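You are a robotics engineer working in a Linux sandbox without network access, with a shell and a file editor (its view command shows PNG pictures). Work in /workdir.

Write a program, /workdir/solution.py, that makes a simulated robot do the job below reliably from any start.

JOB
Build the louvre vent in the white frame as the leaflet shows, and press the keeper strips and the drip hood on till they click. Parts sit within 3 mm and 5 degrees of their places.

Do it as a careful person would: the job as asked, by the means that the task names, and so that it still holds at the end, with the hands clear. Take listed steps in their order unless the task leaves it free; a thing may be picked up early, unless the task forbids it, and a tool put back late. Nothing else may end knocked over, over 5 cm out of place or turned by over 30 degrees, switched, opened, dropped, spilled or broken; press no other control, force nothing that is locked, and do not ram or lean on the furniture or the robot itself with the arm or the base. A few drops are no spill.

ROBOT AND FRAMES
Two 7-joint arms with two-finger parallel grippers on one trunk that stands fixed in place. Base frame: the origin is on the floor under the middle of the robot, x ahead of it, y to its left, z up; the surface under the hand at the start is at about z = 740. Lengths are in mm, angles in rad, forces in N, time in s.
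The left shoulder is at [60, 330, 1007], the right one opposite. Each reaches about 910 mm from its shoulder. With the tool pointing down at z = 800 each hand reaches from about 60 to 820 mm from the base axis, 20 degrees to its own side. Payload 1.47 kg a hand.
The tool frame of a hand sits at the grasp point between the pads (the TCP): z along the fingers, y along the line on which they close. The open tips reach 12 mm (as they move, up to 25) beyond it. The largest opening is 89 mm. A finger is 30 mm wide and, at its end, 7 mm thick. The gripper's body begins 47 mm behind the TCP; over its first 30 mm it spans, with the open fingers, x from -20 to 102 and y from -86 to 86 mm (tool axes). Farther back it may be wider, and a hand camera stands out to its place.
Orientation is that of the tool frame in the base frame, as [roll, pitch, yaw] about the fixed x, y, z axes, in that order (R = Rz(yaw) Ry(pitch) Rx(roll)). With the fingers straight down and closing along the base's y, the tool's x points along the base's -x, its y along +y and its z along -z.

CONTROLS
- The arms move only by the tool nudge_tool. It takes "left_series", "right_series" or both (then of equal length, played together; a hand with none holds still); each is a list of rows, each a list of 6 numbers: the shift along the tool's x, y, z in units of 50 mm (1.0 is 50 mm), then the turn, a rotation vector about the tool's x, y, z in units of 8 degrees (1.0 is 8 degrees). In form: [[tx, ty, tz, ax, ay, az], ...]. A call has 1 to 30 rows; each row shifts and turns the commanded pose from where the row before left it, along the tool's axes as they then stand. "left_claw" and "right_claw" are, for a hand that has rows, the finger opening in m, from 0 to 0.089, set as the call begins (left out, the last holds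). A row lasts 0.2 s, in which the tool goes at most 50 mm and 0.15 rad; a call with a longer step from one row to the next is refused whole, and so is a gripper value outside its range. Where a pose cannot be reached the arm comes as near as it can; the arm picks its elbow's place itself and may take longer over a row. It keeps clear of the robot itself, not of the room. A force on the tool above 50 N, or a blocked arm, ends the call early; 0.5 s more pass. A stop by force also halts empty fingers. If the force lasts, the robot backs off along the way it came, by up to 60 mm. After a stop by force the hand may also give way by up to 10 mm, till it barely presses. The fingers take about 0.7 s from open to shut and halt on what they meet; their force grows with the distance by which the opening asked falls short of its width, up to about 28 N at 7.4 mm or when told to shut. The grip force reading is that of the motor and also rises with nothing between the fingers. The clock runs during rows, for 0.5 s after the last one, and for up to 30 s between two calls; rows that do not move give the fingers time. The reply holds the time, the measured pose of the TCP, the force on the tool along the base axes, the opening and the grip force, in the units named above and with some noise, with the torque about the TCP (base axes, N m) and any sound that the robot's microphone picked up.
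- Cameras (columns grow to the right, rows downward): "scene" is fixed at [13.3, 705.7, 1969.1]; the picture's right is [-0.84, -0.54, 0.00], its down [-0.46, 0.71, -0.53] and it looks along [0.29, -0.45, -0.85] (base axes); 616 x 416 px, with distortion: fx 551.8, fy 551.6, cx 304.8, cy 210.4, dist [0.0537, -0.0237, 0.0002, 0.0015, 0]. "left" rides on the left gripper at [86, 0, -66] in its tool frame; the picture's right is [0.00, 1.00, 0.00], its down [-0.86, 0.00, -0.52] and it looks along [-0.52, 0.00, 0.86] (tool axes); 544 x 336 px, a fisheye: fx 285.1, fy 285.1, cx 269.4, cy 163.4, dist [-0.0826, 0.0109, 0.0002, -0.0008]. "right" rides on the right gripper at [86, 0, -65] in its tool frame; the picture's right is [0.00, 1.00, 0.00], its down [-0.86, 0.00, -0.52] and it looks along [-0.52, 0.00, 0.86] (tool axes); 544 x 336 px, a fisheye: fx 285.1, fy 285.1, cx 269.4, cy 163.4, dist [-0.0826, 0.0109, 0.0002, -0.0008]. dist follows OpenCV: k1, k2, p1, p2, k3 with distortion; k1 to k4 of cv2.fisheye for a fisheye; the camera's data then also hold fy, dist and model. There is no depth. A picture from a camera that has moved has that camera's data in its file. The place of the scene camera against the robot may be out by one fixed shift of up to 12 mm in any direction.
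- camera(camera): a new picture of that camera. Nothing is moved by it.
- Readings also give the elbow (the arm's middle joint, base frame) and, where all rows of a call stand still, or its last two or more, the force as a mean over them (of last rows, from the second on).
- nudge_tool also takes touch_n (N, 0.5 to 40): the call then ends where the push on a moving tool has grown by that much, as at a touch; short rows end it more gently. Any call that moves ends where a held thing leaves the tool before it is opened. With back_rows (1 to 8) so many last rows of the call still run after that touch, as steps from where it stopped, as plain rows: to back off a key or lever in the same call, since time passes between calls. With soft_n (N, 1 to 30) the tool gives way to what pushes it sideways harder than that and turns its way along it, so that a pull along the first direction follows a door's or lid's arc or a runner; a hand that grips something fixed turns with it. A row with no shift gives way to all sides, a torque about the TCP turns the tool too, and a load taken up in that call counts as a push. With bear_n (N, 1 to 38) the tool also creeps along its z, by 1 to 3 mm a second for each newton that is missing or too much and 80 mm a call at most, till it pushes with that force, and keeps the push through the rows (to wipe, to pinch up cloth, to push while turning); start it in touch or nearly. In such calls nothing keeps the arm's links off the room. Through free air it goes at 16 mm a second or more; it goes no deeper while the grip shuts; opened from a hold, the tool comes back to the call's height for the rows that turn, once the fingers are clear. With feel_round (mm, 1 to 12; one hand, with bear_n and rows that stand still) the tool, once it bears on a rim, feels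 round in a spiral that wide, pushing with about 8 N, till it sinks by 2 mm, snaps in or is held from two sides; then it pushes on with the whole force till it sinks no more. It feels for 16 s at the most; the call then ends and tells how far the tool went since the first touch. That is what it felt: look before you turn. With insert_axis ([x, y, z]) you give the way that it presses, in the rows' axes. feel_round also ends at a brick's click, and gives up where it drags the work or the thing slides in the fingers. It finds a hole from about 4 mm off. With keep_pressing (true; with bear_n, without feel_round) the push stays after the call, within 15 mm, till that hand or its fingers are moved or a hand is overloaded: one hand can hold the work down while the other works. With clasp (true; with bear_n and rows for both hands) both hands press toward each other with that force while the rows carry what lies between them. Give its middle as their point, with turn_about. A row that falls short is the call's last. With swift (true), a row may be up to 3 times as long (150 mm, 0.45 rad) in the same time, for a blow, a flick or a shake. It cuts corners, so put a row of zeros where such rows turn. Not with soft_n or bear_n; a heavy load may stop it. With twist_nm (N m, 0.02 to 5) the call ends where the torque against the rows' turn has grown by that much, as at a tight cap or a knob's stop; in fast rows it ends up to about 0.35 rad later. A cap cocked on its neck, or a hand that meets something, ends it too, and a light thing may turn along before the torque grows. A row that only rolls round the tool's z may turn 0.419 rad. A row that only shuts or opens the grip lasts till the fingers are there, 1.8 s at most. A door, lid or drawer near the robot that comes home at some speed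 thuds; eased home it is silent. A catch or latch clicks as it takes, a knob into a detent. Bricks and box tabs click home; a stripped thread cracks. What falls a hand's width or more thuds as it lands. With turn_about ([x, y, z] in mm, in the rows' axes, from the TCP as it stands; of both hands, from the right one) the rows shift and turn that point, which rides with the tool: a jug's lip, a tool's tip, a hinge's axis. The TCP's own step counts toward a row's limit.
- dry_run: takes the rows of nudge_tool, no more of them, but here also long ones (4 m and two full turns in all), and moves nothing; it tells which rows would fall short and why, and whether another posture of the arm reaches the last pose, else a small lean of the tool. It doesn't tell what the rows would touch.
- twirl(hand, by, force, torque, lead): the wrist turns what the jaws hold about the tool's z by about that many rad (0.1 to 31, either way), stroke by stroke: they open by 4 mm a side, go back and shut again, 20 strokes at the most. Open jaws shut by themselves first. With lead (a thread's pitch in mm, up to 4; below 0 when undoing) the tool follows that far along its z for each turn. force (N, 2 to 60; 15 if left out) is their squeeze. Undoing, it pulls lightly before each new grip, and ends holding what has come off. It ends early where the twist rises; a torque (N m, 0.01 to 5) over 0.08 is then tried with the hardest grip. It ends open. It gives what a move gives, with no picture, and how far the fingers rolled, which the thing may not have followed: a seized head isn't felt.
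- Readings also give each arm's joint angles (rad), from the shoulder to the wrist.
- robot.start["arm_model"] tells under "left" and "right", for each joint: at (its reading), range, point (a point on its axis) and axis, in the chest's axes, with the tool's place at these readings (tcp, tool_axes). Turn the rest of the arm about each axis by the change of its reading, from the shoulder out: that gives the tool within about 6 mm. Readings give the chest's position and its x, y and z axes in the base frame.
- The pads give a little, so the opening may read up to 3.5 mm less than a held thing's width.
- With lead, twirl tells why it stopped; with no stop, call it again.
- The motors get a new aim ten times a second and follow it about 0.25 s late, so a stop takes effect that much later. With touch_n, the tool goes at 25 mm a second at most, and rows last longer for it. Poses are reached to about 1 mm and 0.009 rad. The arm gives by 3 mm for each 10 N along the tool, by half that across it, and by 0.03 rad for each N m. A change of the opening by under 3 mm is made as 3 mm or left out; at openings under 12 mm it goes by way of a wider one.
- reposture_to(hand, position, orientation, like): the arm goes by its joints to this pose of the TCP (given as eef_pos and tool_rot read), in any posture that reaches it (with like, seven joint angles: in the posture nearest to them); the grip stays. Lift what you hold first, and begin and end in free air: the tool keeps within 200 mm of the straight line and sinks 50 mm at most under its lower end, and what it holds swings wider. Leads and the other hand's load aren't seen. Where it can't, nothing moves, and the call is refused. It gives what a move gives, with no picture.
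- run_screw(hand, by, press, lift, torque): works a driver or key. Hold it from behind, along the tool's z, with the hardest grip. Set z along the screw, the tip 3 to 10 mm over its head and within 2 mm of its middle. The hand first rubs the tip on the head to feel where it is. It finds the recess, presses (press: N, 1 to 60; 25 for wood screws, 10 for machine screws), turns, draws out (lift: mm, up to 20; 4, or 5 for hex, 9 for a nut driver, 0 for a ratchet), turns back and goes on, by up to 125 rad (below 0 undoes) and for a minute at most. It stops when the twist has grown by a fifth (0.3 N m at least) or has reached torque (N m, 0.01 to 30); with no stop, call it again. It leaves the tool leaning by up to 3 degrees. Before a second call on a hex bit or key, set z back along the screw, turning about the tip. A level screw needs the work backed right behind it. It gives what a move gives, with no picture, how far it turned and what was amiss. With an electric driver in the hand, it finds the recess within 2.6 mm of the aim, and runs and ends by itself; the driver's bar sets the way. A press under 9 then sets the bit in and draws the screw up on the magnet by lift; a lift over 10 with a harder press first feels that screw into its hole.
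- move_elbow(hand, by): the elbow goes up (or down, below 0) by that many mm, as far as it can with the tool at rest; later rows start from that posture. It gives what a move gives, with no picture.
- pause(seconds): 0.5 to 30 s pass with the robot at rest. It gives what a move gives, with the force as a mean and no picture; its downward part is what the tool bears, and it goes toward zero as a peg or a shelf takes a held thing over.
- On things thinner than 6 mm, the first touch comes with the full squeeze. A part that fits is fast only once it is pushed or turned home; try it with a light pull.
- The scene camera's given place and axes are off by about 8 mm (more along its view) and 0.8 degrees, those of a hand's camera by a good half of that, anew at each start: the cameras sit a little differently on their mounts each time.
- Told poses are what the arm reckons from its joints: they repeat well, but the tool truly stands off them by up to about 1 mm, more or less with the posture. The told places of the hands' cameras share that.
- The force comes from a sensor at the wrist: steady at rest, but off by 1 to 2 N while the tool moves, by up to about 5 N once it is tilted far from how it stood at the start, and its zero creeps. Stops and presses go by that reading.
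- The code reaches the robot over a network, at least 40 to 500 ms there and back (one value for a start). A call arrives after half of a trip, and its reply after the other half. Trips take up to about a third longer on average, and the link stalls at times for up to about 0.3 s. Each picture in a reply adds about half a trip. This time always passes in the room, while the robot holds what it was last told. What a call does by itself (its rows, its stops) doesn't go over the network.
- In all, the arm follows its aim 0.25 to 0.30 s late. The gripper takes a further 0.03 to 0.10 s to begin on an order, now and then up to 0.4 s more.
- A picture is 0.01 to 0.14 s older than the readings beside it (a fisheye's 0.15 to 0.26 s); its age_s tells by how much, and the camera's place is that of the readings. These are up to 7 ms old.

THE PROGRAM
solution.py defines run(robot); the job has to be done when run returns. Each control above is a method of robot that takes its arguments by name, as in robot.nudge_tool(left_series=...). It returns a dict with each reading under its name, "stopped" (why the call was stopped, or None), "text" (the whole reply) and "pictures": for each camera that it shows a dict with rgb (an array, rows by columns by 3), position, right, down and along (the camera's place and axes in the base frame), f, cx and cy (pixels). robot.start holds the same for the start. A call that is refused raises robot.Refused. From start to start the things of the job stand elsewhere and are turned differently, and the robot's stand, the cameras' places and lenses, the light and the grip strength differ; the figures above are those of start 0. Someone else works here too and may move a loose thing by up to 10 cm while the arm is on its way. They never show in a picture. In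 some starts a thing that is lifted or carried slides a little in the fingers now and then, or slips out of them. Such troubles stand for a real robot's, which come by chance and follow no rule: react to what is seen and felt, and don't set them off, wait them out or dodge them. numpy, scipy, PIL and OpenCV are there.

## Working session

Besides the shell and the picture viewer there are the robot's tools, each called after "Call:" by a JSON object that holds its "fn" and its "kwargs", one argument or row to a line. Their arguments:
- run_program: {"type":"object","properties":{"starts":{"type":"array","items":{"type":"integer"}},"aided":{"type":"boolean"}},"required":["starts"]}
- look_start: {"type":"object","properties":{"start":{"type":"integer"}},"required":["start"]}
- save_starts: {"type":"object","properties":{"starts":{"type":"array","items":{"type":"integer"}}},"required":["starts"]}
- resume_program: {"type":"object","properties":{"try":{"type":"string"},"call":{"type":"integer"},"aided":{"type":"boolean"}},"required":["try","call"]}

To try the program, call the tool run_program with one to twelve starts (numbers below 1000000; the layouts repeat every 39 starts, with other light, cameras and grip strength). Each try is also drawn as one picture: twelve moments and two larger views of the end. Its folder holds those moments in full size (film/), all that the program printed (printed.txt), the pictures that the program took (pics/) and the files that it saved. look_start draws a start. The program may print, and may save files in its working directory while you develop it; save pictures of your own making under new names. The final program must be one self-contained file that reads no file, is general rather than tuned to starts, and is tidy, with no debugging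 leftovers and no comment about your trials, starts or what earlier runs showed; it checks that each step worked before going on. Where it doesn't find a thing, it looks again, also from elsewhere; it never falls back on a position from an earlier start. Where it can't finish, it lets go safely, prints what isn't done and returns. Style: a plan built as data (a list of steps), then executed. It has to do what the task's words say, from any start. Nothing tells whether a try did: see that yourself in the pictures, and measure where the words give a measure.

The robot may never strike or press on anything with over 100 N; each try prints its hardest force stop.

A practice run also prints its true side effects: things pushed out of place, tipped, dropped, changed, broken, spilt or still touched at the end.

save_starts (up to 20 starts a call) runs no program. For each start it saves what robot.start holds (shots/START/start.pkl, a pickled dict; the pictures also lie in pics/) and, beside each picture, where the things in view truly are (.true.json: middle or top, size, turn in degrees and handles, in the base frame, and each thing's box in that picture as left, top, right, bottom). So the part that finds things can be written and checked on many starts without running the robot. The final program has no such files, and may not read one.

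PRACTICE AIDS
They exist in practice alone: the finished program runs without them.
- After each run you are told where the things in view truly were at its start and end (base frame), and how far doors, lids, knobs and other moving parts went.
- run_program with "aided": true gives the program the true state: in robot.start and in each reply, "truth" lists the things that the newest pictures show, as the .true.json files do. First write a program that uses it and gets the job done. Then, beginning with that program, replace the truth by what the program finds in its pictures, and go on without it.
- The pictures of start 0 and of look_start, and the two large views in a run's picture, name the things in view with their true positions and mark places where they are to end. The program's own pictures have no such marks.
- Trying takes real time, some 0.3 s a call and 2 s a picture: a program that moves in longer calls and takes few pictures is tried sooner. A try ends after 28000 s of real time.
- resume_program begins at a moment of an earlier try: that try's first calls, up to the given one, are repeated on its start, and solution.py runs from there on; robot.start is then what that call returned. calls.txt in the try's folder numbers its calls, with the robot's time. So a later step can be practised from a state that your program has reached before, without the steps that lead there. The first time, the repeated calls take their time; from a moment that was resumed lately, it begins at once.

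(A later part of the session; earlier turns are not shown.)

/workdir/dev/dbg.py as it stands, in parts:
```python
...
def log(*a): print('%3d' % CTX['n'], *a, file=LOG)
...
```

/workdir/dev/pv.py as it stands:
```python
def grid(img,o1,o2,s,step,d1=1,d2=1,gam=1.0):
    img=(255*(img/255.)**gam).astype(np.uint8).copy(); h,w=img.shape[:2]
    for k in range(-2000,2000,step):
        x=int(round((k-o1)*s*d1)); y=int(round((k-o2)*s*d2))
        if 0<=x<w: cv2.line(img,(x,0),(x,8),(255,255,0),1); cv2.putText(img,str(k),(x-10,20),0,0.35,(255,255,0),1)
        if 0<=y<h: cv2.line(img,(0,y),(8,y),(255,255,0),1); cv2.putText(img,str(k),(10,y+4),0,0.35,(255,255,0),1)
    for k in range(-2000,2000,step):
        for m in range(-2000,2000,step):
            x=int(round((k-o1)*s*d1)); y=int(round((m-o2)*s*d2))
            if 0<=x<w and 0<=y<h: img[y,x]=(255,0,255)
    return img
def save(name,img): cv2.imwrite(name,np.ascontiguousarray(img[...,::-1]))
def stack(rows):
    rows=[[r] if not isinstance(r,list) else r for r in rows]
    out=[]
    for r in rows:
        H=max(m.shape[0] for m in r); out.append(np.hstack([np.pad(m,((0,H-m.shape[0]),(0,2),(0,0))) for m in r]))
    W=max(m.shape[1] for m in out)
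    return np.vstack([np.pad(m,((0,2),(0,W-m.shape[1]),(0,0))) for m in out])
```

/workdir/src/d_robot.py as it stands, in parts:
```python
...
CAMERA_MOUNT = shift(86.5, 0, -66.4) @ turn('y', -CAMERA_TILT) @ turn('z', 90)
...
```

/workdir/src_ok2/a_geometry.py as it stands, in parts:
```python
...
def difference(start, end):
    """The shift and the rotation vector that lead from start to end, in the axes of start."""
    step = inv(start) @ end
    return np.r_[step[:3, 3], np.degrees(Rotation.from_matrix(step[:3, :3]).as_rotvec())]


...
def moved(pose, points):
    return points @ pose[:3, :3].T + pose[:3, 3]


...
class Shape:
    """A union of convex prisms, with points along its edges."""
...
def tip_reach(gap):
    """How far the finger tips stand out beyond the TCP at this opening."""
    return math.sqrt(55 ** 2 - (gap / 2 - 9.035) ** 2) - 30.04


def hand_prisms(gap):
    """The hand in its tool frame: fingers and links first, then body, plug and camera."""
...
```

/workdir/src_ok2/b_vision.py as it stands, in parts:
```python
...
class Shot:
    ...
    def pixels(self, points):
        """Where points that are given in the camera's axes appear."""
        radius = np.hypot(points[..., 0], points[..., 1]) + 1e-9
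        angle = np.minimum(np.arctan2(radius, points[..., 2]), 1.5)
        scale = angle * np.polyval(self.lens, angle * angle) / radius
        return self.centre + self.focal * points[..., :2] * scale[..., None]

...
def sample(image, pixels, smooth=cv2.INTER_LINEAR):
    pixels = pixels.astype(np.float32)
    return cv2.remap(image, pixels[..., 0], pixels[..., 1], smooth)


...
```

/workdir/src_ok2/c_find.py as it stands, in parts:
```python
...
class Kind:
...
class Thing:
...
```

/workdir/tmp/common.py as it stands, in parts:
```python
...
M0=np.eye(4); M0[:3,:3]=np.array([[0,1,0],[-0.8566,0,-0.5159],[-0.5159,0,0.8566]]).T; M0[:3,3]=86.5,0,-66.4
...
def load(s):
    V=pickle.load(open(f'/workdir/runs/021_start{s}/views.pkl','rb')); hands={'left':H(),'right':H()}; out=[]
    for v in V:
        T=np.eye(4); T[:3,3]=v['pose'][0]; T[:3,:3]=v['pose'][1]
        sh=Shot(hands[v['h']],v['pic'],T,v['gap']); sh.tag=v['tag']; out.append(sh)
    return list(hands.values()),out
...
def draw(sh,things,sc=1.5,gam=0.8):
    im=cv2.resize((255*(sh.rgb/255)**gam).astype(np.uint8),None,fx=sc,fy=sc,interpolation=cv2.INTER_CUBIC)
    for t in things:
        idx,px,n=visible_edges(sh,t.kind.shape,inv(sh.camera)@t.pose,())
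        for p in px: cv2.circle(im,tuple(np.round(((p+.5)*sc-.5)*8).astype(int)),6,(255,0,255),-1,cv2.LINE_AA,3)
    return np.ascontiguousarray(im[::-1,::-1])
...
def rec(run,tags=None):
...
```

```bash
cd /workdir; cut -c1-200 runs/040_start80/log.txt | sed -n '/comb along the left/,$p' | head -60; echo; cut -c1-200 runs/040_start110/log.txt | tail -22; echo;  cut -c1-200 runs/040_start46/log.txt | tail -16
```

```text
113 == stand a comb along the left wall t 221.8
113  plan (359.7 -27.1 739.7|88.2) right grasp(0 0 54|lean -0 -0|yaw 180) lean 0 0.8s
116     other posture [ 0.67 -0.06  0.12  2.31  0.01  0.88  0.82] [ 0.52 -0.06  0.27  2.31  0.02  0.88  0.81]
118  confirm True [ 0.23 -2.23  0.   -0.  ] sup [0.76 0.33 0.76 0.42 0.37] 0.82 322
120     other posture [ 0.72 -0.05  0.07  2.31  0.    0.89  2.39] [ 0.46 -0.05  0.32  2.31  0.02  0.89  2.37]
125  picked gap 12.0 grip 27.7
128  measure load [ 0.05 -0.49  0.33  0.04  0.21  0.05] sup [0.59 0.58 0.53] frame [-0.52  1.09  0.75 -0.18] sup 0.87 gap 12.0
133    at [ 0.83 -0.26 42.36] F [ 0.2  0.  -0.1] M [ -0.  20. -10.]
135    at [ 0.99  0.12 22.06] F [ 0.  -0.5  0.1] M [-0. 10. 30.]
137    at [0.99 0.62 0.36] F [-0.1  0.3 -0.3] M [-30.  10.  70.]
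137  lead_in -> None [0.99 0.62 0.36] F [-0.1  0.4 -0.9]
145   stroke 0 N short 0.8 [ 2.   0.  46.9]
145 == stand a comb along the right wall t 274.8
145  plan (482.0 -227.0 743.7|-0.1) right grasp(0 0 54|lean 0 -0|yaw -0) lean 0 0.7s
150  confirm True [ 0.25  3.15  0.   -0.  ] sup [0.75 0.75 0.47 0.38 0.39] 0.82 322
152     other posture [ 0.06 -0.03  0.19  2.28  0.01  0.89  0.24] [ 0.24 -0.03  0.01  2.28  0.    0.89  0.24]
157  picked gap 12.0 grip 28.2
160  measure load [ 2.17  0.82  3.03  0.14 -1.08  0.37] sup [0.76 0.7  0.67] frame [-0.57  0.81 -1.03  0.02] sup 0.88 gap 12.0
166    at [-0.    0.07 45.19] F [ 0.1 -0.1  0.7] M [-10. 110.  10.]
166  lead_in -> 109.98652903204136 [-0.    0.07 45.19] F [ 0.  -0.2  0.1]
170  measure load [ 1.52  0.95  2.96  0.15 -0.18  0.17] sup [0.76 0.73 0.67] frame [-0.31  1.06 -0.84 -0.08] sup 0.88 gap 12.0
177    at [ 0.24  0.11 44.46] F [0.2 0.3 3.8] M [ 29. 310. -30.]
177  lead_in -> 310.088967550181 [ 0.24  0.11 44.46] F [0.5 0.2 3.1]
181  measure load [1.2  0.99 3.14 0.12 0.83 0.08] sup [0.8  0.72 0.7 ] frame [-0.28  0.82 -0.92  0.02] sup 0.82 gap 12.0
187    at [ 1.81 -0.69 41.27] F [ 2.2 -0.3  0.9] M [   0. -110.   20.]
189    at [ 1.71 -0.39 21.77] F [0.5 0.2 0.4] M [ 40. -40. -20.]
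192    at [ 1.31 -0.75  5.06] F [-1.  -0.4  3.2] M [  70. -290.   -0.]
192  lead_in -> -289.9109214091504 [ 1.31 -0.75  5.06] F [-0.8 -0.3  2.4]
196  measure load [ 2.27  1.09  3.52  0.15  0.88 -0.05] sup [0.82 0.85 0.72] frame [-0.9   1.12 -0.75 -0.  ] sup 0.86 gap 12.0
202    at [-0.02  0.18 44.65] F [0.1 0.4 4. ] M [-61. 400.   0.]
202  lead_in -> 399.9001776798194 [-0.02  0.18 44.65] F [0.4 0.  3.1]
206  measure load [ 1.13  1.14  3.73  0.15  2.76 -0.12] sup [0.88 0.87 0.7 ] frame [-0.76  1.04 -0.97 -0.02] sup 0.90 gap 12.0
215    at [ 0.87  0.15 42.98] F [0.6 0.4 3.6] M [-81. 390.   0.]
215  lead_in -> 389.84282101974486 [ 0.87  0.15 42.98] F [0.9 0.  2.9]
219  measure load [-1.32  1.04  3.14  0.06  5.31 -0.1 ] sup [0.87 0.74 0.72] frame [-0.68  0.64 -0.97 -0.03] sup 0.89 gap 12.0
224    at [ 0.97 -0.67 42.19] F [ 2.5  -0.39 -0.8 ] M [ -80. -140.   60.]
228    at [ 1.33 -0.27 30.5 ] F [0.9 0.2 1.7] M [ -50. -150.   -0.]
228  lead_in -> -150.1042049107796 [ 1.33 -0.27 30.5 ] F [ 1.1 -0.1  1. ]
230    TROUBLE in build_in the comb does not go in
232     other posture [ 0.06 -0.03  0.19  2.28  0.01  0.89  0.24] [ 0.28 -0.02 -0.03  2.28  0.    0.89  0.24]
236 == stand a comb along the right wall t 403.0
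236  plan (482.2 -223.8 743.7|-0.1) right grasp(0 0 54|lean 0 -0|yaw -0) lean 0 0.6s
239     other posture [ 0.06 -0.03  0.19  2.28  0.01  0.89 -1.33] [ 0.29 -0.03 -0.05  2.28 -0.    0.89 -1.32]
241  confirm True [-1.05  0.36  0.   -0.  ] sup [0.76 0.53 0.76 0.43 0.39] 0.80 321
243     other posture [ 0.03 -0.03  0.22  2.28  0.01  0.89  0.24] [ 0.26 -0.03 -0.02  2.28  0.    0.89  0.25]
248  picked gap 12.0 grip 28.2
251  measure load [ 2.59  0.89  2.79  0.18 -1.27  0.36] sup [0.77 0.64 0.65] frame [-0.36  0.72 -1.02  0.  ] sup 0.83 gap 12.0
257    at [ 0.62 -0.11 45.22] F [0.6 0.1 1. ] M [-10. 150. -10.]
257  lead_in -> 149.98472499912387 [ 0.62 -0.11 45.22] F [0.7 0.  0.6]
261  measure load [ 1.78  1.05  2.64  0.21 -0.16  0.1 ] sup [0.82 0.8  0.64] frame [-0.33  1.01 -0.86 -0.02] sup 0.84 gap 12.0
268    at [-0.38  0.21 44.15] F [0.7 0.4 3.6] M [-21. 280. -30.]
268  lead_in -> 279.96400464709694 [-0.38  0.21 44.15] F [1.2 0.1 3. ]
272  measure load [1.24 1.1  2.99 0.2  1.23 0.02] sup [0.77 0.68 0.69] frame [-0.35  1.15 -0.76 -0.02] sup 0.86 gap 12.0
279    at [ 1.77 -0.28 42.66] F [ 2.6 -0.9  0.3] M [ 20. -70.  70.]
281    at [ 1.37 -0.49 22.96] F [2.6 0.4 0.3] M [ 50. -90. -40.]
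284    at [ 2.17 -0.12  4.37] F [ 0.2 -0.4  1.8] M [  70. -210.   -0.]
284  lead_in -> -209.8686227804664 [ 2.17 -0.12  4.37] F [ 0.4 -0.3  1.1]
288  measure load [ 2.67  1.23  3.8   0.25  1.01 -0.04] sup [0.77 0.8  0.66] frame [-0.92  1.17 -0.89  0.02] sup 0.88 gap 12.0
295    at [ 1.36  0.1  45.69] F [ 1.4 -0.3  3.8] M [ 10. 380.  20.]
295  lead_in -> 380.0118374065845 [ 1.36  0.1  45.69] F [ 1.8 -0.3  3.3]

456   stroke 0 N short -9.5 [95. -4. 49.]
461   stroke 0 N short -9.8 [-95.  -4.  49.]
466   stroke 0 N short 1.8 [ 0.  0. 38.]
466 == slide slat 6 into its slots t 763.2
466  plan (651.1 402.6 743.6|90.0) left grasp(0 0 43|lean 0 -0|yaw -0) lean 0 0.9s
471  confirm True [2.97 0.61 0.   0.  ] sup [0.76 0.47 0.6  0.39 0.43] 0.85 106
478  picked gap 2.9 grip 24.8
482  measure frame [ 0.56  0.07 -1.51  0.13] sup 0.79 gap 2.9
487    at [-0.45  0.99  1.29] F [0.2  1.36 1.24] M [ -40. -201.   80.]
487  lead_in -> None [-0.45  0.99  1.29] F [ 0.8 -0.6  2.3]
495   stroke 0 N short 3.0 [ 0.  0. 38.]
500   stroke 0 N short -9.5 [95. -4. 49.]
502     other posture [ 0.78  0.38 -0.26  2.17 -0.28 -0.06 -0.8 ] [ 0.75  0.38 -0.25  2.16 -0.39 -0.05 -0.7 ]
505   stroke 0 N short -8.8 [-95.  -4.  49.]
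510   stroke 0 N short 3.0 [ 0.  0. 38.]
515   stroke 0 N short -9.8 [95. -4. 49.]
520   stroke 0 N short -9.1 [-95.  -4.  49.]
525   stroke 0 N short 3.1 [ 0.  0. 38.]
530   stroke 0 N short -9.2 [95. -4. 49.]
535   stroke 0 N short -9.2 [-95.  -4.  49.]
535    TROUBLE in attempt the slat is not in its seat
537 end: cpu 59 wall 571

 82  plan (677.3 -447.7 740.1|102.9) right grasp(0 0 31|lean -0 -0|yaw -90) lean 0 0.1s
 85  confirm True [ 0.86  0.03  0.   -0.  ] sup [0.86 0.7  0.86 0.7  0.67] 0.79 391
 92  picked gap 4.1 grip 26.1
 93     STOP stopped (right hand): the held thing left the tool; the commanded pose is now the measured one
 93    TROUBLE in swing_to the right hand was stopped: stopped (right hand): the held thing left the tool; the commanded pose is now the measured one
 94 == lay the insect screen into the frame t 182.8
104 search screen 3 0.1s 
136 search screen 10 1.7s 0.25(738.2 -261.2 740.1|127.9)
136  plan (738.2 -261.2 740.1|127.9) right grasp(0 0 31|lean -0 -0|yaw -90) lean 0 0.1s
139  confirm True [46.85  8.91  0.    1.66] sup [0.68 0.7  0.69 0.73 0.67] 0.60 321
139    TROUBLE in plan_carry the screen cannot be reached
139 == lay the insect screen into the frame t 263.7
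139    TROUBLE in plan_carry the screen cannot be reached
139 == lay the insect screen into the frame t 263.7
139    TROUBLE in plan_carry the screen cannot be reached
140 end: cpu 51 wall 361
```

```bash
cd /workdir && cat > tmp/stat.py <<'E'
import re,glob,sys,numpy as np
np.set_printoptions(precision=1,suppress=True,linewidth=200)
for f in sorted(sum([glob.glob('/workdir/runs/%s*/log.txt'%r) for r in sys.argv[1:]],[])):
    t=open(f).read()
    cal=re.findall(r'calibrate \((.*?)\) sup (\S+)',t)
    sh=lambda z:[float(v) for v in re.findall(r'stroke \d+ N short (\S+) \[\s*-?[02]\.\s+-?\S+\s+%s\s*\]'%z,t)]
    m=np.array([[float(v) for v in x.split()] for x in re.findall(r'measure .*frame \[(.*?)\]',t)])
    print(f.split('/')[-2],cal[-1],'comb',np.array(sh('46.9')),'slat',np.array(sh('38.')[:7]),'keep',np.array(sh('12.4')[:3]),'meas',m.mean(0)[:3] if len(m) else '')
E
python3 tmp/stat.py 037 040; cat tmp/p1.out | grep -c . ; grep FAIL tmp/p1.out
```

```text
037_start41 ('515.6 -65.8 739.8|-0.1', '0.84') comb [-0.3  0.1] slat [ 0.1 -0.6 10.2 -0.3 -0.5 -0.3  0. ] keep [0.1] meas [-0.   0.1  0.1]
037_start44 ('515.9 84.8 739.2|-0.1', '0.88') comb [0.3 0.5] slat [10.7  0.3 -0.4 -0.3 -0.4  0.3  0.6] keep [0.2 0.7] meas [-0.  -0.1  0.2]
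037_start56 ('566.1 34.6 740.0|-0.1', '0.90') comb [-0.7  0.1] slat [-0.1 -0.2 -0.6 -0.2 -0.6  0.4] keep [-0.1  0. ] meas [-0.2 -0.2  0.2]
037_start71 ('666.0 135.0 740.4|-0.1', '0.89') comb [-0.7  0.3] slat [ 9.9 -0.6 -1.  -1.2 -0.6 -0.7 -0.4] keep [-0.4 -0.3] meas [ 0.1 -0.   0.1]
040_start110 ('666.8 133.7 738.6|-0.2', '0.84') comb [2.7 2.7 2.8 0.3 1.7] slat [12.1  1.4 12.1  1.7 12.4  1.9  2.1] keep [] meas [-0.3  0.7 -0.3]
040_start43 ('515.9 35.0 739.5|-0.1', '0.80') comb [] slat [] keep [] meas [-0.3 -0.3 -0.6]
040_start45 ('515.8 84.4 740.2|-0.1', '0.85') comb [-0.2 -0.4] slat [-0.1 -0.6 -0.4 -0.3 -0.4 -0.2] keep [ 0.4 -0.1] meas [-0.2 -0.4  0.1]
040_start46 ('615.9 -15.7 740.1|-0.0', '0.90') comb [] slat [] keep [] meas 
040_start47 ('515.6 -14.8 739.8|-0.0', '0.86') comb [ 0.1 -0.8] slat [ 0.2 -1.1 -0.9 -0.7 -0.5  0. ] keep [-0.6 -0.1] meas [-0.2 -0.   0.2]
040_start51 ('566.2 35.2 740.2|-0.1', '0.85') comb [-0.4 -0.1] slat [ 0.2  9.5 -1.1  9.6 -0.8 -1.2 -1.1] keep [0.2 0.1] meas [-0.4 -0.7  0.3]
040_start54 ('515.9 85.0 739.3|0.0', '0.86') comb [-0.6  0.5] slat [ 0.1  1.5 -0.6 -0.6 -0.7  0.4] keep [-0.6 -0.5] meas [-0.5 -0.2  0.2]
040_start58 ('615.8 34.9 740.4|-0.0', '0.89') comb [-0.1 -0.2] slat [ 0.5 -1.3 -1.4 -1.3 -1.  -0.8] keep [-0.2 -0.1] meas [-0.2 -0.2  0.1]
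040_start66 ('566.0 34.7 740.4|-0.0', '0.87') comb [-1.4 -0.2] slat [-0.5 -1.7 -1.8  9.3 -1.3 -1.1 -1.3] keep [-0.1  0.2 -0.5] meas [-0.3  0.3  0.4]
040_start73 ('616.0 -65.4 739.7|-0.0', '0.89') comb [-0.1  0.2] slat [ 0.  -0.4 -0.7 -0.5 -0.4 -0.1] keep [-0.1  0.5] meas [-0.2 -0.1  0.2]
040_start77 ('666.6 34.6 739.7|-0.1', '0.86') comb [0.6 1. ] slat [ 0.1 10.3 -0.2 10.3 -0.1  0.   0. ] keep [0.6 0.4] meas [-0.4  0.3 -0. ]
040_start80 ('515.9 -65.1 739.7|-0.1', '0.84') comb [0.8] slat [] keep [] meas [-0.6  0.9 -0.8]
39
18 24s sR(0,31|0,0) cR(0,54|0,0) c FAIL kL(-2,31|-15,0) kL(6,29|40,17)TW25>187,110|78 L(2,31|15,0) dR(0,26|0,0)>-179,-285|0 L(-45,14|0,0)
```

```bash
cd /workdir && cut -c1-200 runs/040_start43/log.txt | sed -n '/comb along the left/,$p' | head -40; echo; cut -c1-200 runs/040_start77/log.txt | sed -n '/drip hood onto/,$p' | head -36
```

```text
114 == stand a comb along the left wall t 264.8
114  plan (481.2 -126.5 743.5|-0.1) left grasp(0 0 54|lean 0 -0|yaw -0) lean 0 0.8s
119  confirm True [ 0.4  -0.55  0.    0.  ] sup [0.74 0.43 0.74 0.33 0.31] 0.71 321
126  picked gap 12.0 grip 27.4
129  measure load [ 5.79 -1.48 -5.9  -0.43 -6.16 -1.07] sup [0.51 0.52 0.55] frame [ 1.63 -0.61 -0.62  0.02] sup 0.90 gap 12.0
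134    at [ 0.31  0.61 42.15] F [-0.2  0.2  0.4] M [-30. -20.  20.]
137    at [ 1.93  0.32 29.45] F [ 2.8 -0.2  1. ] M [ -40. -100.   20.]
137  lead_in -> -100.03073886010274 [ 1.93  0.32 29.45] F [ 3.2 -0.2  0.6]
141  measure load [  9.97  -2.32 -10.65  -0.75  -9.28  -0.46] sup [0.58 0.62 0.64] frame [-1.36 -0.26 -0.55 -0.01] sup 0.78 gap 12.0
146    at [ 0.97 -0.3  42.14] F [-0.1 -0.2 -0.1] M [ 20. -20.   0.]
148    at [ 0.84 -0.3  21.74] F [ 0.2 -2.1 -0.2] M [-180. -110. -220.]
152    at [ 1.28 -0.56 18.55] F [-0.1 -1.   0.2] M [-60. -50. -80.]
152  lead_in -> -50.07891421639461 [ 1.28 -0.56 18.55] F [ 0.3 -0.6  0.2]
156  measure load [ 10.07  -2.47 -10.82  -0.8   -8.73  -0.43] sup [0.62 0.62 0.58] frame [-1.2  -0.18 -0.85 -0.05] sup 0.77 gap 12.0
161    at [-0.02  0.2  42.54] F [ 0.2 -0.3  0.1] M [40. 40. -0.]
164    at [ 0.71  0.23 29.64] F [0.1 0.1 0.3] M [-20. -20.   0.]
164  lead_in -> -20.04063691928247 [ 0.71  0.23 29.64] F [0.  0.3 0.5]
168  measure load [ 10.44  -2.34 -10.27  -0.75  -9.1   -0.27] sup [0.57 0.55 0.54] frame [ 1.78 -0.23 -0.55  0.03] sup 0.91 gap 12.0
173    at [ 0.39 -0.46 42.14] F [ 0.3  0.1 -0. ] M [-10.  50. -10.]
175    at [ 0.39 -0.26 21.94] F [ 0.3  0.3 -0. ] M [-40.  40.  20.]
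179    at [ 0.39  0.   15.64] F [ 0.  -0.1 -0.1] M [-20.  20. -20.]
179  lead_in -> 19.987061029867817 [ 0.39  0.   15.64] F [-0.1  0.  -0.2]
183  measure load [ 8.7  -2.53 -9.2  -0.78 -7.72 -0.25] sup [0.66 0.59 0.6 ] frame [-1.31 -0.34 -0.71 -0.  ] sup 0.80 gap 12.0
188    at [ 0.73  1.29 42.49] F [ 0.2 -0.1 -0.4] M [ -0.  40. -10.]
193    at [ 1.27  1.05 30.89] F [ 0.  -0.1 -0.7] M [10. 10. -0.]
193  lead_in -> 10.012286233658886 [ 1.27  1.05 30.89] F [ 0.1 -0.2 -0.2]
197  measure load [ 9.89 -2.4  -8.07 -0.67 -9.55 -0.25] sup [0.62 0.59 0.61] frame [-1.52 -0.42 -0.41 -0.05] sup 0.76 gap 12.0
202    at [ 0.1   0.21 41.96] F [ 0.2 -0.1 -0.2] M [ -0.  30. -10.]
202  lead_in -> 29.99938730959021 [ 0.1   0.21 41.96] F [ 0.3  0.  -0.2]
204    TROUBLE in build_in the comb does not go in
205    TROUBLE in swing_to the left hand finds no free way
206 == stand a comb along the left wall t 422.5
206  plan (344.7 113.8 739.5|-89.4) left grasp(0 0 54|lean 0 -0|yaw -0) lean 0 0.7s
210  confirm True [1.64 0.53 0.   0.  ] sup [0.74 0.74 0.74 0.31 0.3 ] 0.68 322
217  picked gap 12.0 grip 28.1
220  measure load [ 0.82 -1.14  0.45 -0.32 -0.02 -0.92] sup [0.62 0.65 0.5 ] frame [-1.24 -0.07 -0.8   0.04] sup 0.73 gap 12.0
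227    at [ 0.31 -0.56 70.76] F [ 0.2  0.5 -0.1] M [-110.   50.  -20.]
227  lead_in -> 49.94983651817746 [ 0.31 -0.56 70.76] F [0.  0.2 1. ]
231  measure load [ 3.98 -1.25  1.42 -0.31 -4.57 -0.53] sup [0.47 0.39 0.41] frame [ 1.51 -0.48 -0.47 -0.04] sup 0.91 gap 12.0
238    at [ 1.   -0.79 71.46] F [ 0.2 -0.2 -0.1] M [-30.  40. -20.]

548 == press the drip hood onto the far wall t 1100.4
548  plan (737.6 -293.2 739.7|91.9) right grasp(-6 3 29|lean -40 17|yaw -25) (737.6 -293.2 739.7|91.9) 0.9s
553  confirm True [ 0.51  0.01  0.   -0.  ] sup [0.97 0.39 0.44 0.43 0.4 ] 0.94 178
562  slid to (738.6 -292.8 739.7|67.1) gap 25.2
562  plan (738.6 -292.8 739.7|67.1) right grasp(-6 3 29|lean -40 17|yaw -25) (738.6 -292.8 739.7|67.1) 0.9s
567  confirm True [-1.14  0.77  0.    6.5 ] sup [0.97 0.35 0.28 0.31 0.31] 0.22 178
567  plan (737.4 -293.6 739.7|73.6) right grasp(-6 3 29|lean -40 17|yaw -25) (737.4 -293.6 739.7|73.6) 0.9s
571  confirm True [-0.11  0.11  0.   -0.  ] sup [0.97 0.35 0.36 0.47 0.37] 0.96 178
580  slid to (738.1 -293.1 739.7|48.6) gap 25.2
580  plan (738.1 -293.1 739.7|48.6) right grasp(-6 3 29|lean -40 17|yaw -25) (738.1 -293.1 739.7|48.6) 0.9s
584     other posture [-0.62  0.64  0.72  1.99  0.15 -0.06  0.84] [-0.61  0.63  0.72  1.99  0.26 -0.06  0.75]
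586  confirm True [0.89 0.48 0.   4.41] sup [0.94 0.31 0.29 0.24 0.37] 0.29 178
595  slid to (740.3 -293.2 739.7|23.8) gap 25.2
595  plan (740.3 -293.2 739.7|23.8) right grasp(-6 -3 29|lean -40 -17|yaw 25) (740.3 -293.2 739.7|23.8) 0.9s
601  confirm True [-4.58  0.52  0.    4.39] sup [0.99 0.35 0.42 0.23 0.61] 0.30 166
601  plan (735.9 -294.5 739.7|28.2) right grasp(-6 -3 29|lean -40 -17|yaw 25) (735.9 -294.5 739.7|28.2) 0.9s
605  confirm True [-0.27  0.02  0.   -0.  ] sup [0.99 0.24 0.6  0.24 0.61] 0.99 166
614  slid to (736.4 -294.2 739.7|53.4) gap 25.2
614  plan (736.4 -294.2 739.7|53.4) right grasp(-6 3 29|lean -40 17|yaw -25) (736.4 -294.2 739.7|53.4) 0.9s
619  confirm True [ 2.46  0.82  0.   -4.75] sup [0.99 0.39 0.36 0.28 0.43] 0.31 178
628  slid to (739.7 -293.3 739.7|28.4) gap 22.1
628    TROUBLE in attempt the drip hood cannot be brought to the frame
628 == press the drip hood onto the far wall t 1257.3
628  plan (739.7 -293.3 739.7|28.4) right grasp(-6 -3 29|lean -40 -17|yaw 25) (739.7 -293.3 739.7|28.4) 0.7s
634  confirm True [-1.91  8.61  0.    3.63] sup [0.59 0.4  0.25 0.97 0.56] 0.28 166
634  plan (733.9 -286.6 739.7|32.0) right grasp(-6 -3 29|lean -40 -17|yaw 25) (733.9 -286.6 739.7|32.0) 0.7s
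638  confirm True [ 0.24 -0.74  0.   -0.  ] sup [0.99 0.24 0.61 0.24 0.61] 1.00 166
647  slid to (736.3 -287.0 739.7|56.8) gap 23.2
647  plan (736.3 -287.0 739.7|56.8) right grasp(-6 3 29|lean -40 17|yaw -25) (736.3 -287.0 739.7|56.8) 0.8s
652  confirm True [ 3.87  6.66  0.   -5.58] sup [0.38 0.31 0.42 0.86 0.27] 0.32 178
652  plan (732.8 -280.1 739.7|51.2) right grasp(-6 3 29|lean -40 17|yaw -25) (732.8 -280.1 739.7|51.2) 0.7s
656  confirm True [ 0.68 -0.07  0.    0.  ] sup [0.96 0.41 0.3  0.47 0.39] 0.97 178
665  slid to (735.7 -281.2 739.7|26.2) gap 25.2
665  plan (735.7 -281.2 739.7|26.2) right grasp(-6 -3 29|lean -40 -17|yaw 25) (735.7 -281.2 739.7|26.2) 0.7s
671  confirm False [-0.69 -1.03  0.    0.  ] sup [0.32 0.33 0.39 0.32 0.37] 0.28 166
681 search drip hood 3 0.4s 0.79(734.6 -281.3 739.7|31.4) 0.38(742.5 -294.0 739.7|-148.4)
```

```bash
cd /workdir && cat tmp/common.py; cat > tmp/v1.py <<'E'
exec(open('/workdir/tmp/common.py').read())
run=sys.argv[1]; ns=list(map(int,sys.argv[2:]))
R=pickle.load(open(glob.glob('/workdir/runs/%s/rec.pkl'%run)[0],'rb'))
print([(r['n'],r['tag'][:4]) for r in R if r['tag']=='measure'][:12])
E
python3 tmp/v1.py 040_start43
```

```text
import pickle,glob,time,sys,os
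for f in sorted(glob.glob('/workdir/src/[abc]_*.py')): exec(compile(open(f).read(),f,'exec'))
exec(open('/workdir/dev/pv.py').read())
np.set_printoptions(precision=2,suppress=True,linewidth=170)
lay=pickle.load(open('/workdir/tmp/lay.pkl','rb'))
M0=np.eye(4); M0[:3,:3]=np.array([[0,1,0],[-0.8566,0,-0.5159],[-0.5159,0,0.8566]]).T; M0[:3,3]=86.5,0,-66.4
class H:
    def __init__(s): s.mount=M0.copy(); s.calibrated=False
def load(s):
    V=pickle.load(open(f'/workdir/runs/021_start{s}/views.pkl','rb')); hands={'left':H(),'right':H()}; out=[]
    for v in V:
        T=np.eye(4); T[:3,3]=v['pose'][0]; T[:3,:3]=v['pose'][1]
        sh=Shot(hands[v['h']],v['pic'],T,v['gap']); sh.tag=v['tag']; out.append(sh)
    return list(hands.values()),out
def true_frame(s):
    S=[t['centre'] for t in lay[s%39] if t['name']=='louvre slat']; return shift(np.median([s[0] for s in S])+44,np.median([s[1] for s in S])-270,740)
STARTS=(0,4,7,9,15,18,22,26,29,30,32,38)
def truth(s,kind):
    nm={'screen':'insect screen','comb':'black slat comb','slat':'louvre slat','keeper strip':'white keeper strip','drip hood':'drip hood','leaflet':'leaflet'}
    if kind is FRAME: return [true_frame(s)@shift(1)]
    T=lay[s%39]
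    if kind is LEAFLET: T=[t for t in pickle.load(open(f'/workdir/runs/021_start{s}/things.pkl','rb')) if t['name']=='leaflet' and -200<t['centre'][1]<400]
    out=[]
    for t in T:
        if t['name']==nm[kind.name]:
            P=shift(*t['centre'][:2],t['foot_top_z'][0])@turn('z',t['yaw']+(90 if kind in(SCREEN,COMB,KEEPER) else 0))
            out.append(P@shift(0,-96.5) if kind is LEAFLET else P)
    return out
def err(s,kind,P):
    best=None
    for T in truth(s,kind):
        for f in ((0,180) if kind in (SCREEN,SLAT,KEEPER) else (0,)):
            d=difference(T@turn('z',f),P)[[0,1,2,5]]
            if best is None or norm(d)<norm(best): best=d
    return best if best is not None else np.full(4,999.)
def calibrated(s):
    cal=pickle.load(open('/workdir/tmp/cal.pkl','rb')); hands,shots=load(s)
    for h,m in zip(hands,cal[s][1]): h.mount=m
    return hands,shots,cal[s][0]
AREA=(240,1080,-640,700)
def draw(sh,things,sc=1.5,gam=0.8):
    im=cv2.resize((255*(sh.rgb/255)**gam).astype(np.uint8),None,fx=sc,fy=sc,interpolation=cv2.INTER_CUBIC)
    for t in things:
        idx,px,n=visible_edges(sh,t.kind.shape,inv(sh.camera)@t.pose,())
        for p in px: cv2.circle(im,tuple(np.round(((p+.5)*sc-.5)*8).astype(int)),6,(255,0,255),-1,cv2.LINE_AA,3)
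    return np.ascontiguousarray(im[::-1,::-1])
KINDS={k.name:k for k in (FRAME,LEAFLET,SCREEN,COMB,SLAT,KEEPER,HOOD)}
def rec(run,tags=None):
    out=[]
    for r in pickle.load(open(glob.glob(f'/workdir/runs/{int(run):03d}_*/rec.pkl')[0] if str(run).isdigit() else f'/workdir/runs/{run}/rec.pkl','rb')):
        if tags and r['tag'] not in tags: continue
        h=H(); h.mount=r['mount']; h.calibrated=r['cal']; h.side=r['side']
        sh=Shot(h,r['pic'],r['tool'],r['gap']); sh.tag=r['tag']; sh.n=r['n']; sh.gap=r['gap']
        sh.load=r['load'] and Thing(KINDS[r['load'][0]],r['load'][1]); sh.focus=r['focus'] and Thing(KINDS[r['focus'][0]],r['focus'][1])
        sh.fixed=[Thing(KINDS[n],p) for n,p in r['fixed']]; sh.loose=[Thing(KINDS[n],p) for n,p in r['loose']]
        out.append(sh)
    return out
[(98, 'meas'), (129, 'meas'), (141, 'meas'), (156, 'meas'), (168, 'meas'), (183, 'meas'), (197, 'meas'), (220, 'meas'), (231, 'meas'), (242, 'meas'), (253, 'meas'), (263, 'meas')]
```

```bash
cd /workdir && cat dev/pv.py | tail -12; cat > tmp/v1.py <<'E'
exec(open('/workdir/tmp/common.py').read())
S={s.n:s for s in rec(sys.argv[1])}
ims=[]
for n in map(int,sys.argv[2:]):
    s=S[n]; th=[]
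    if s.tag=='measure': th=[Thing(s.load.kind,s.tool@s.load.pose)]
    elif s.focus: th=[s.focus]
    ims.append(draw(s,th,1.5))
rows=[np.hstack(ims[i:i+2]+[ims[0]*0]*(2-len(ims[i:i+2]))) for i in range(0,len(ims),2)]
cv2.imwrite('/workdir/tmp/a.png',np.vstack(rows)[...,::-1])
E
python3 tmp/v1.py 040_start43 129 141 220 231
```

```text
        for m in range(-2000,2000,step):
            x=int(round((k-o1)*s*d1)); y=int(round((m-o2)*s*d2))
            if 0<=x<w and 0<=y<h: img[y,x]=(255,0,255)
    return img
def save(name,img): cv2.imwrite(name,np.ascontiguousarray(img[...,::-1]))
def stack(rows):
    rows=[[r] if not isinstance(r,list) else r for r in rows]
    out=[]
    for r in rows:
        H=max(m.shape[0] for m in r); out.append(np.hstack([np.pad(m,((0,H-m.shape[0]),(0,2),(0,0))) for m in r]))
    W=max(m.shape[1] for m in out)
    return np.vstack([np.pad(m,((0,2),(0,W-m.shape[1]),(0,0))) for m in out])
```

View /workdir/tmp/a.png

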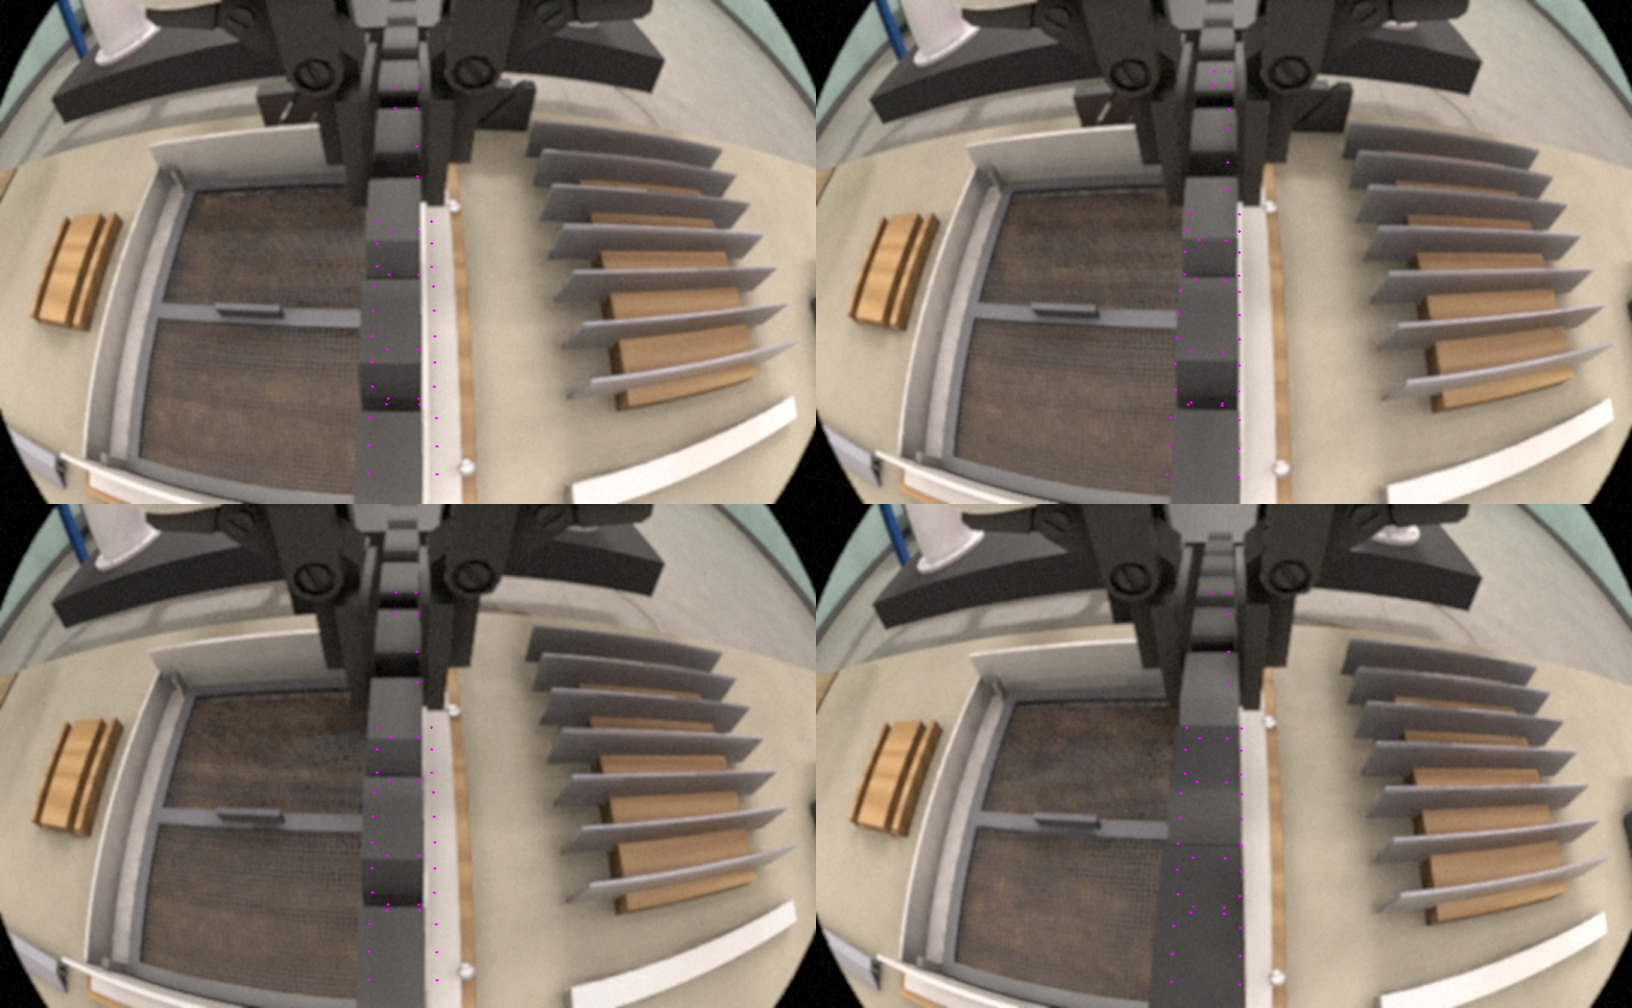

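```bash
cd /workdir && cat > tmp/v2.py <<'E'
exec(open('/workdir/tmp/common.py').read())
ims=[]
for run in ('040_start43','040_start58'):
    S=rec(run); last={s.hand.side:s.hand.mount for s in S}
    s=[s for s in S if s.tag=='look_over'][2]; s.clear[:]=1
    sh=Shape(hand_prisms(s.gap)[:6],3)
    im=draw(s,[Thing(Kind('f',sh,sh,'',0,[]),s.tool)],4,0.5)
    ims.append(im[:640,380:1860]); print(s.hand.side,s.gap,difference(CAMERA_MOUNT,s.hand.mount))
save('tmp/a.png',stack(ims))
E
python3 tmp/v2.py
```

```text
Traceback (most recent call last):
  File "/workdir/tmp/v2.py", line 8, in <module>
    ims.append(im[:640,380:1860]); print(s.hand.side,s.gap,difference(CAMERA_MOUNT,s.hand.mount))
                                                                      ^^^^^^^^^^^^
NameError: name 'CAMERA_MOUNT' is not defined
```

View /workdir/tmp/a.png

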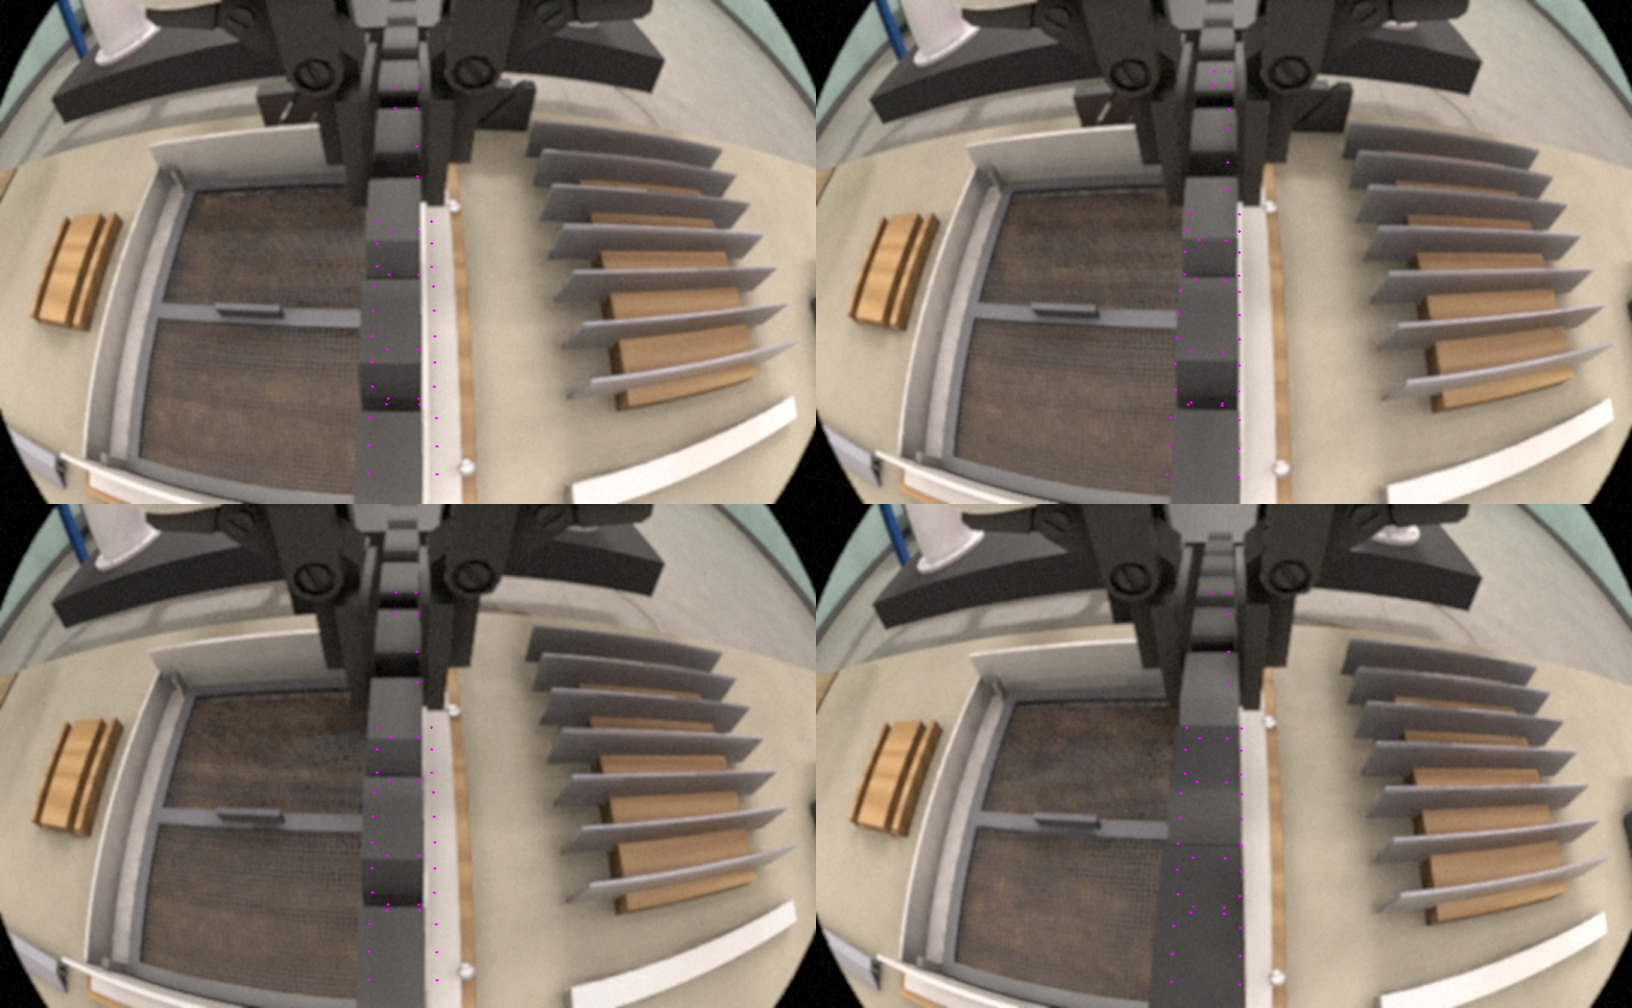

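```bash
cd /workdir && sed -i 's/CAMERA_MOUNT/M0/' tmp/v2.py && python3 tmp/v2.py
```

```text
left 88.8 [-0.96 -0.93 -4.49 -0.12 -0.33 -0.15]
right 88.8 [ 2.99 -0.88 -8.62 -0.1   0.39 -0.66]
```

View /workdir/tmp/a.png

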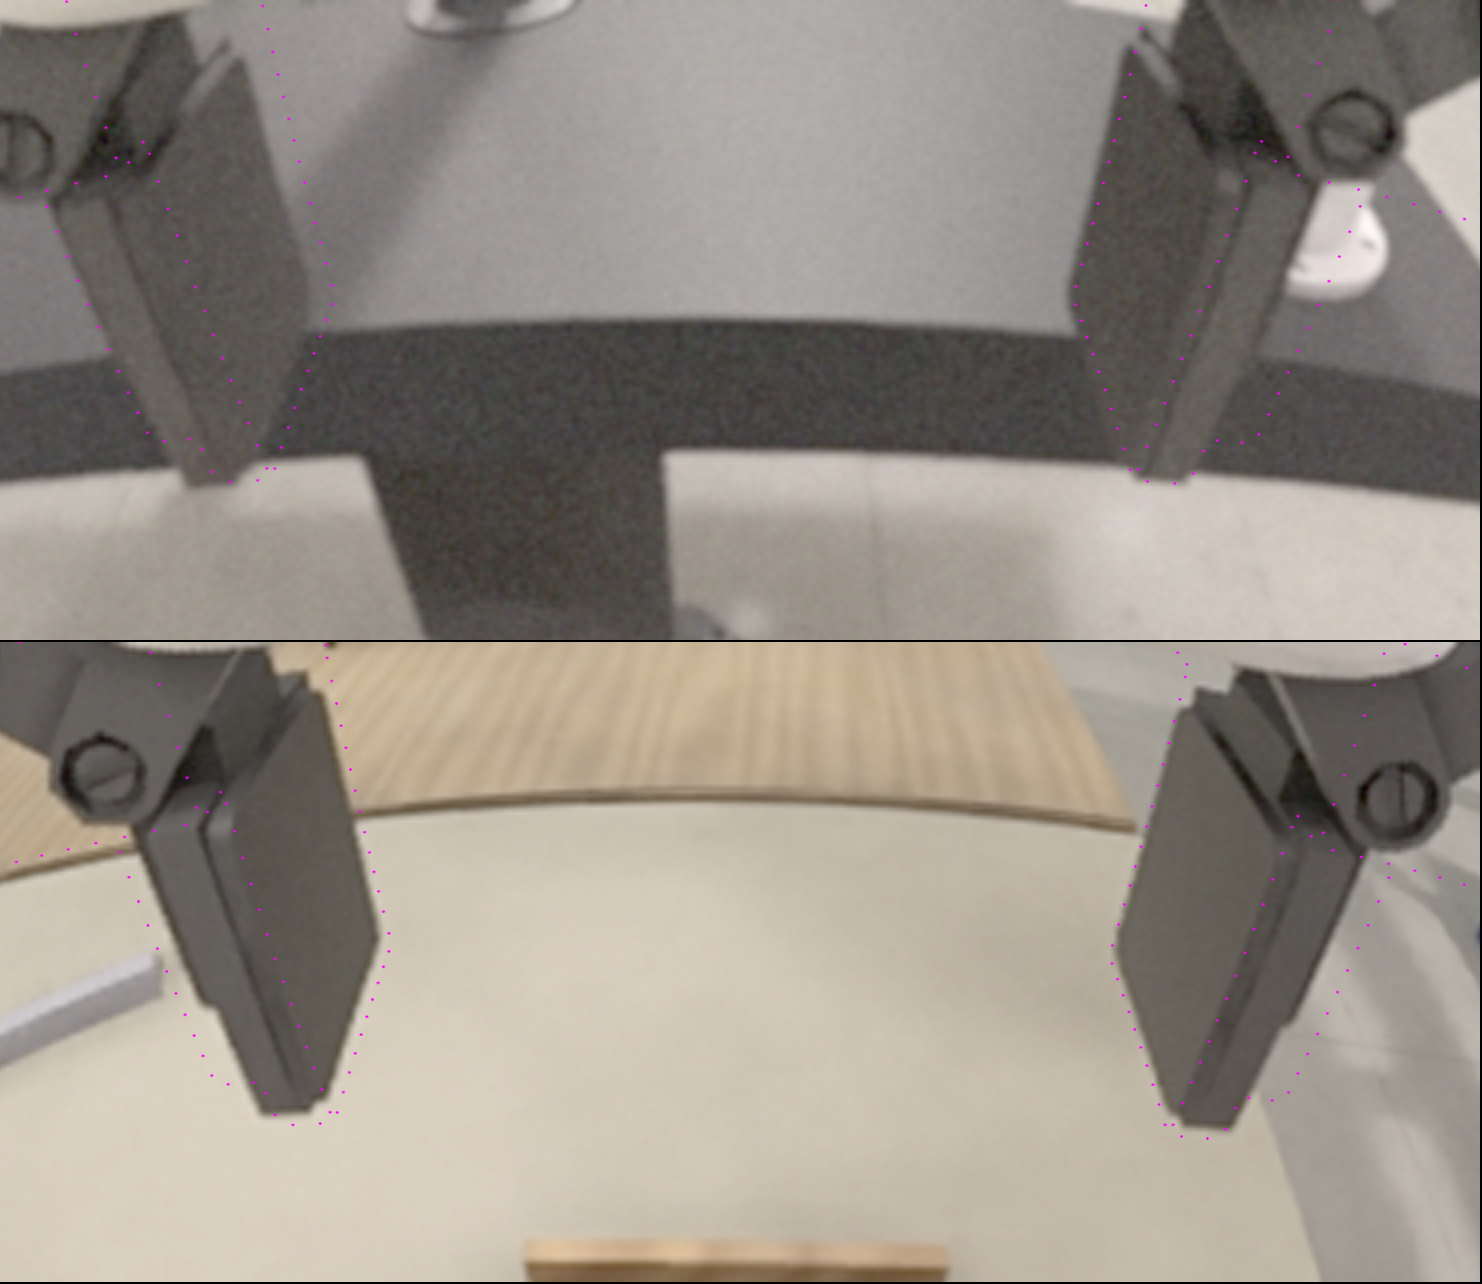

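```bash
cd /workdir && export OMP_NUM_THREADS=1 OPENBLAS_NUM_THREADS=1; cat > tmp/f1.py <<'E'
exec(open('/workdir/tmp/common.py').read())
import copy
D=[]
for f in sorted(glob.glob('runs/037*/rec.pkl')+glob.glob('runs/040*/rec.pkl')):
    run=f.split('/')[1]; S=rec(run)
    for side in ('left','right'):
        ss=[s for s in S if s.hand.side==side and not s.hand.calibrated]
        m=[s.hand.mount for s in S if s.hand.side==side and s.hand.calibrated][0]
        a=copy.copy(ss[0]); a.rgb=np.mean([s.rgb for s in ss],0); a.clear=np.ones_like(a.clear); a.clear[[0,-1]]=0; a.clear[:,[0,-1]]=0
        D.append((run,side,a.rgb,a.focal,a.centre,a.lens,m,a.gap))
pickle.dump(D,open('tmp/fing.pkl','wb'))
# mean view, rectified on a common virtual camera
ims=[]
v,u=np.mgrid[0:520,0:1400]
for run,side,rgb,focal,centre,lens,m,gap in D:
    a.focal,a.centre,a.lens=focal,centre,lens
    P=np.stack([np.full(u.shape,15.),(u-700)/10,15-(520-v)/10],-1)
    ims.append(sample(rgb/rgb.mean()*110,a.pixels(moved(inv(m),P))))
save('tmp/a.png',stack([(255*(np.clip(x,0,255)/255)**.6).astype(np.uint8) for x in (np.mean(ims,0),ims[0])]))
print([d[-1] for d in D]); print(np.array([difference(M0,d[6]) for d in D]).std(0), tip_reach(88.8))
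E
python3 tmp/f1.py
```

```text
[88.8, 88.8, 88.7, 88.7, 88.9, 88.9, 88.8, 88.8, 88.8, 88.8, 88.8, 88.8, 88.8, 88.8, 88.8, 88.8, 88.7, 88.7, 88.9, 88.9, 88.8, 88.8, 88.8, 88.8, 88.8, 88.8, 88.8, 88.8, 88.8, 88.8, 88.8, 88.8]
[2.58 2.28 3.51 0.32 0.36 0.26] 12.082639696486268
```

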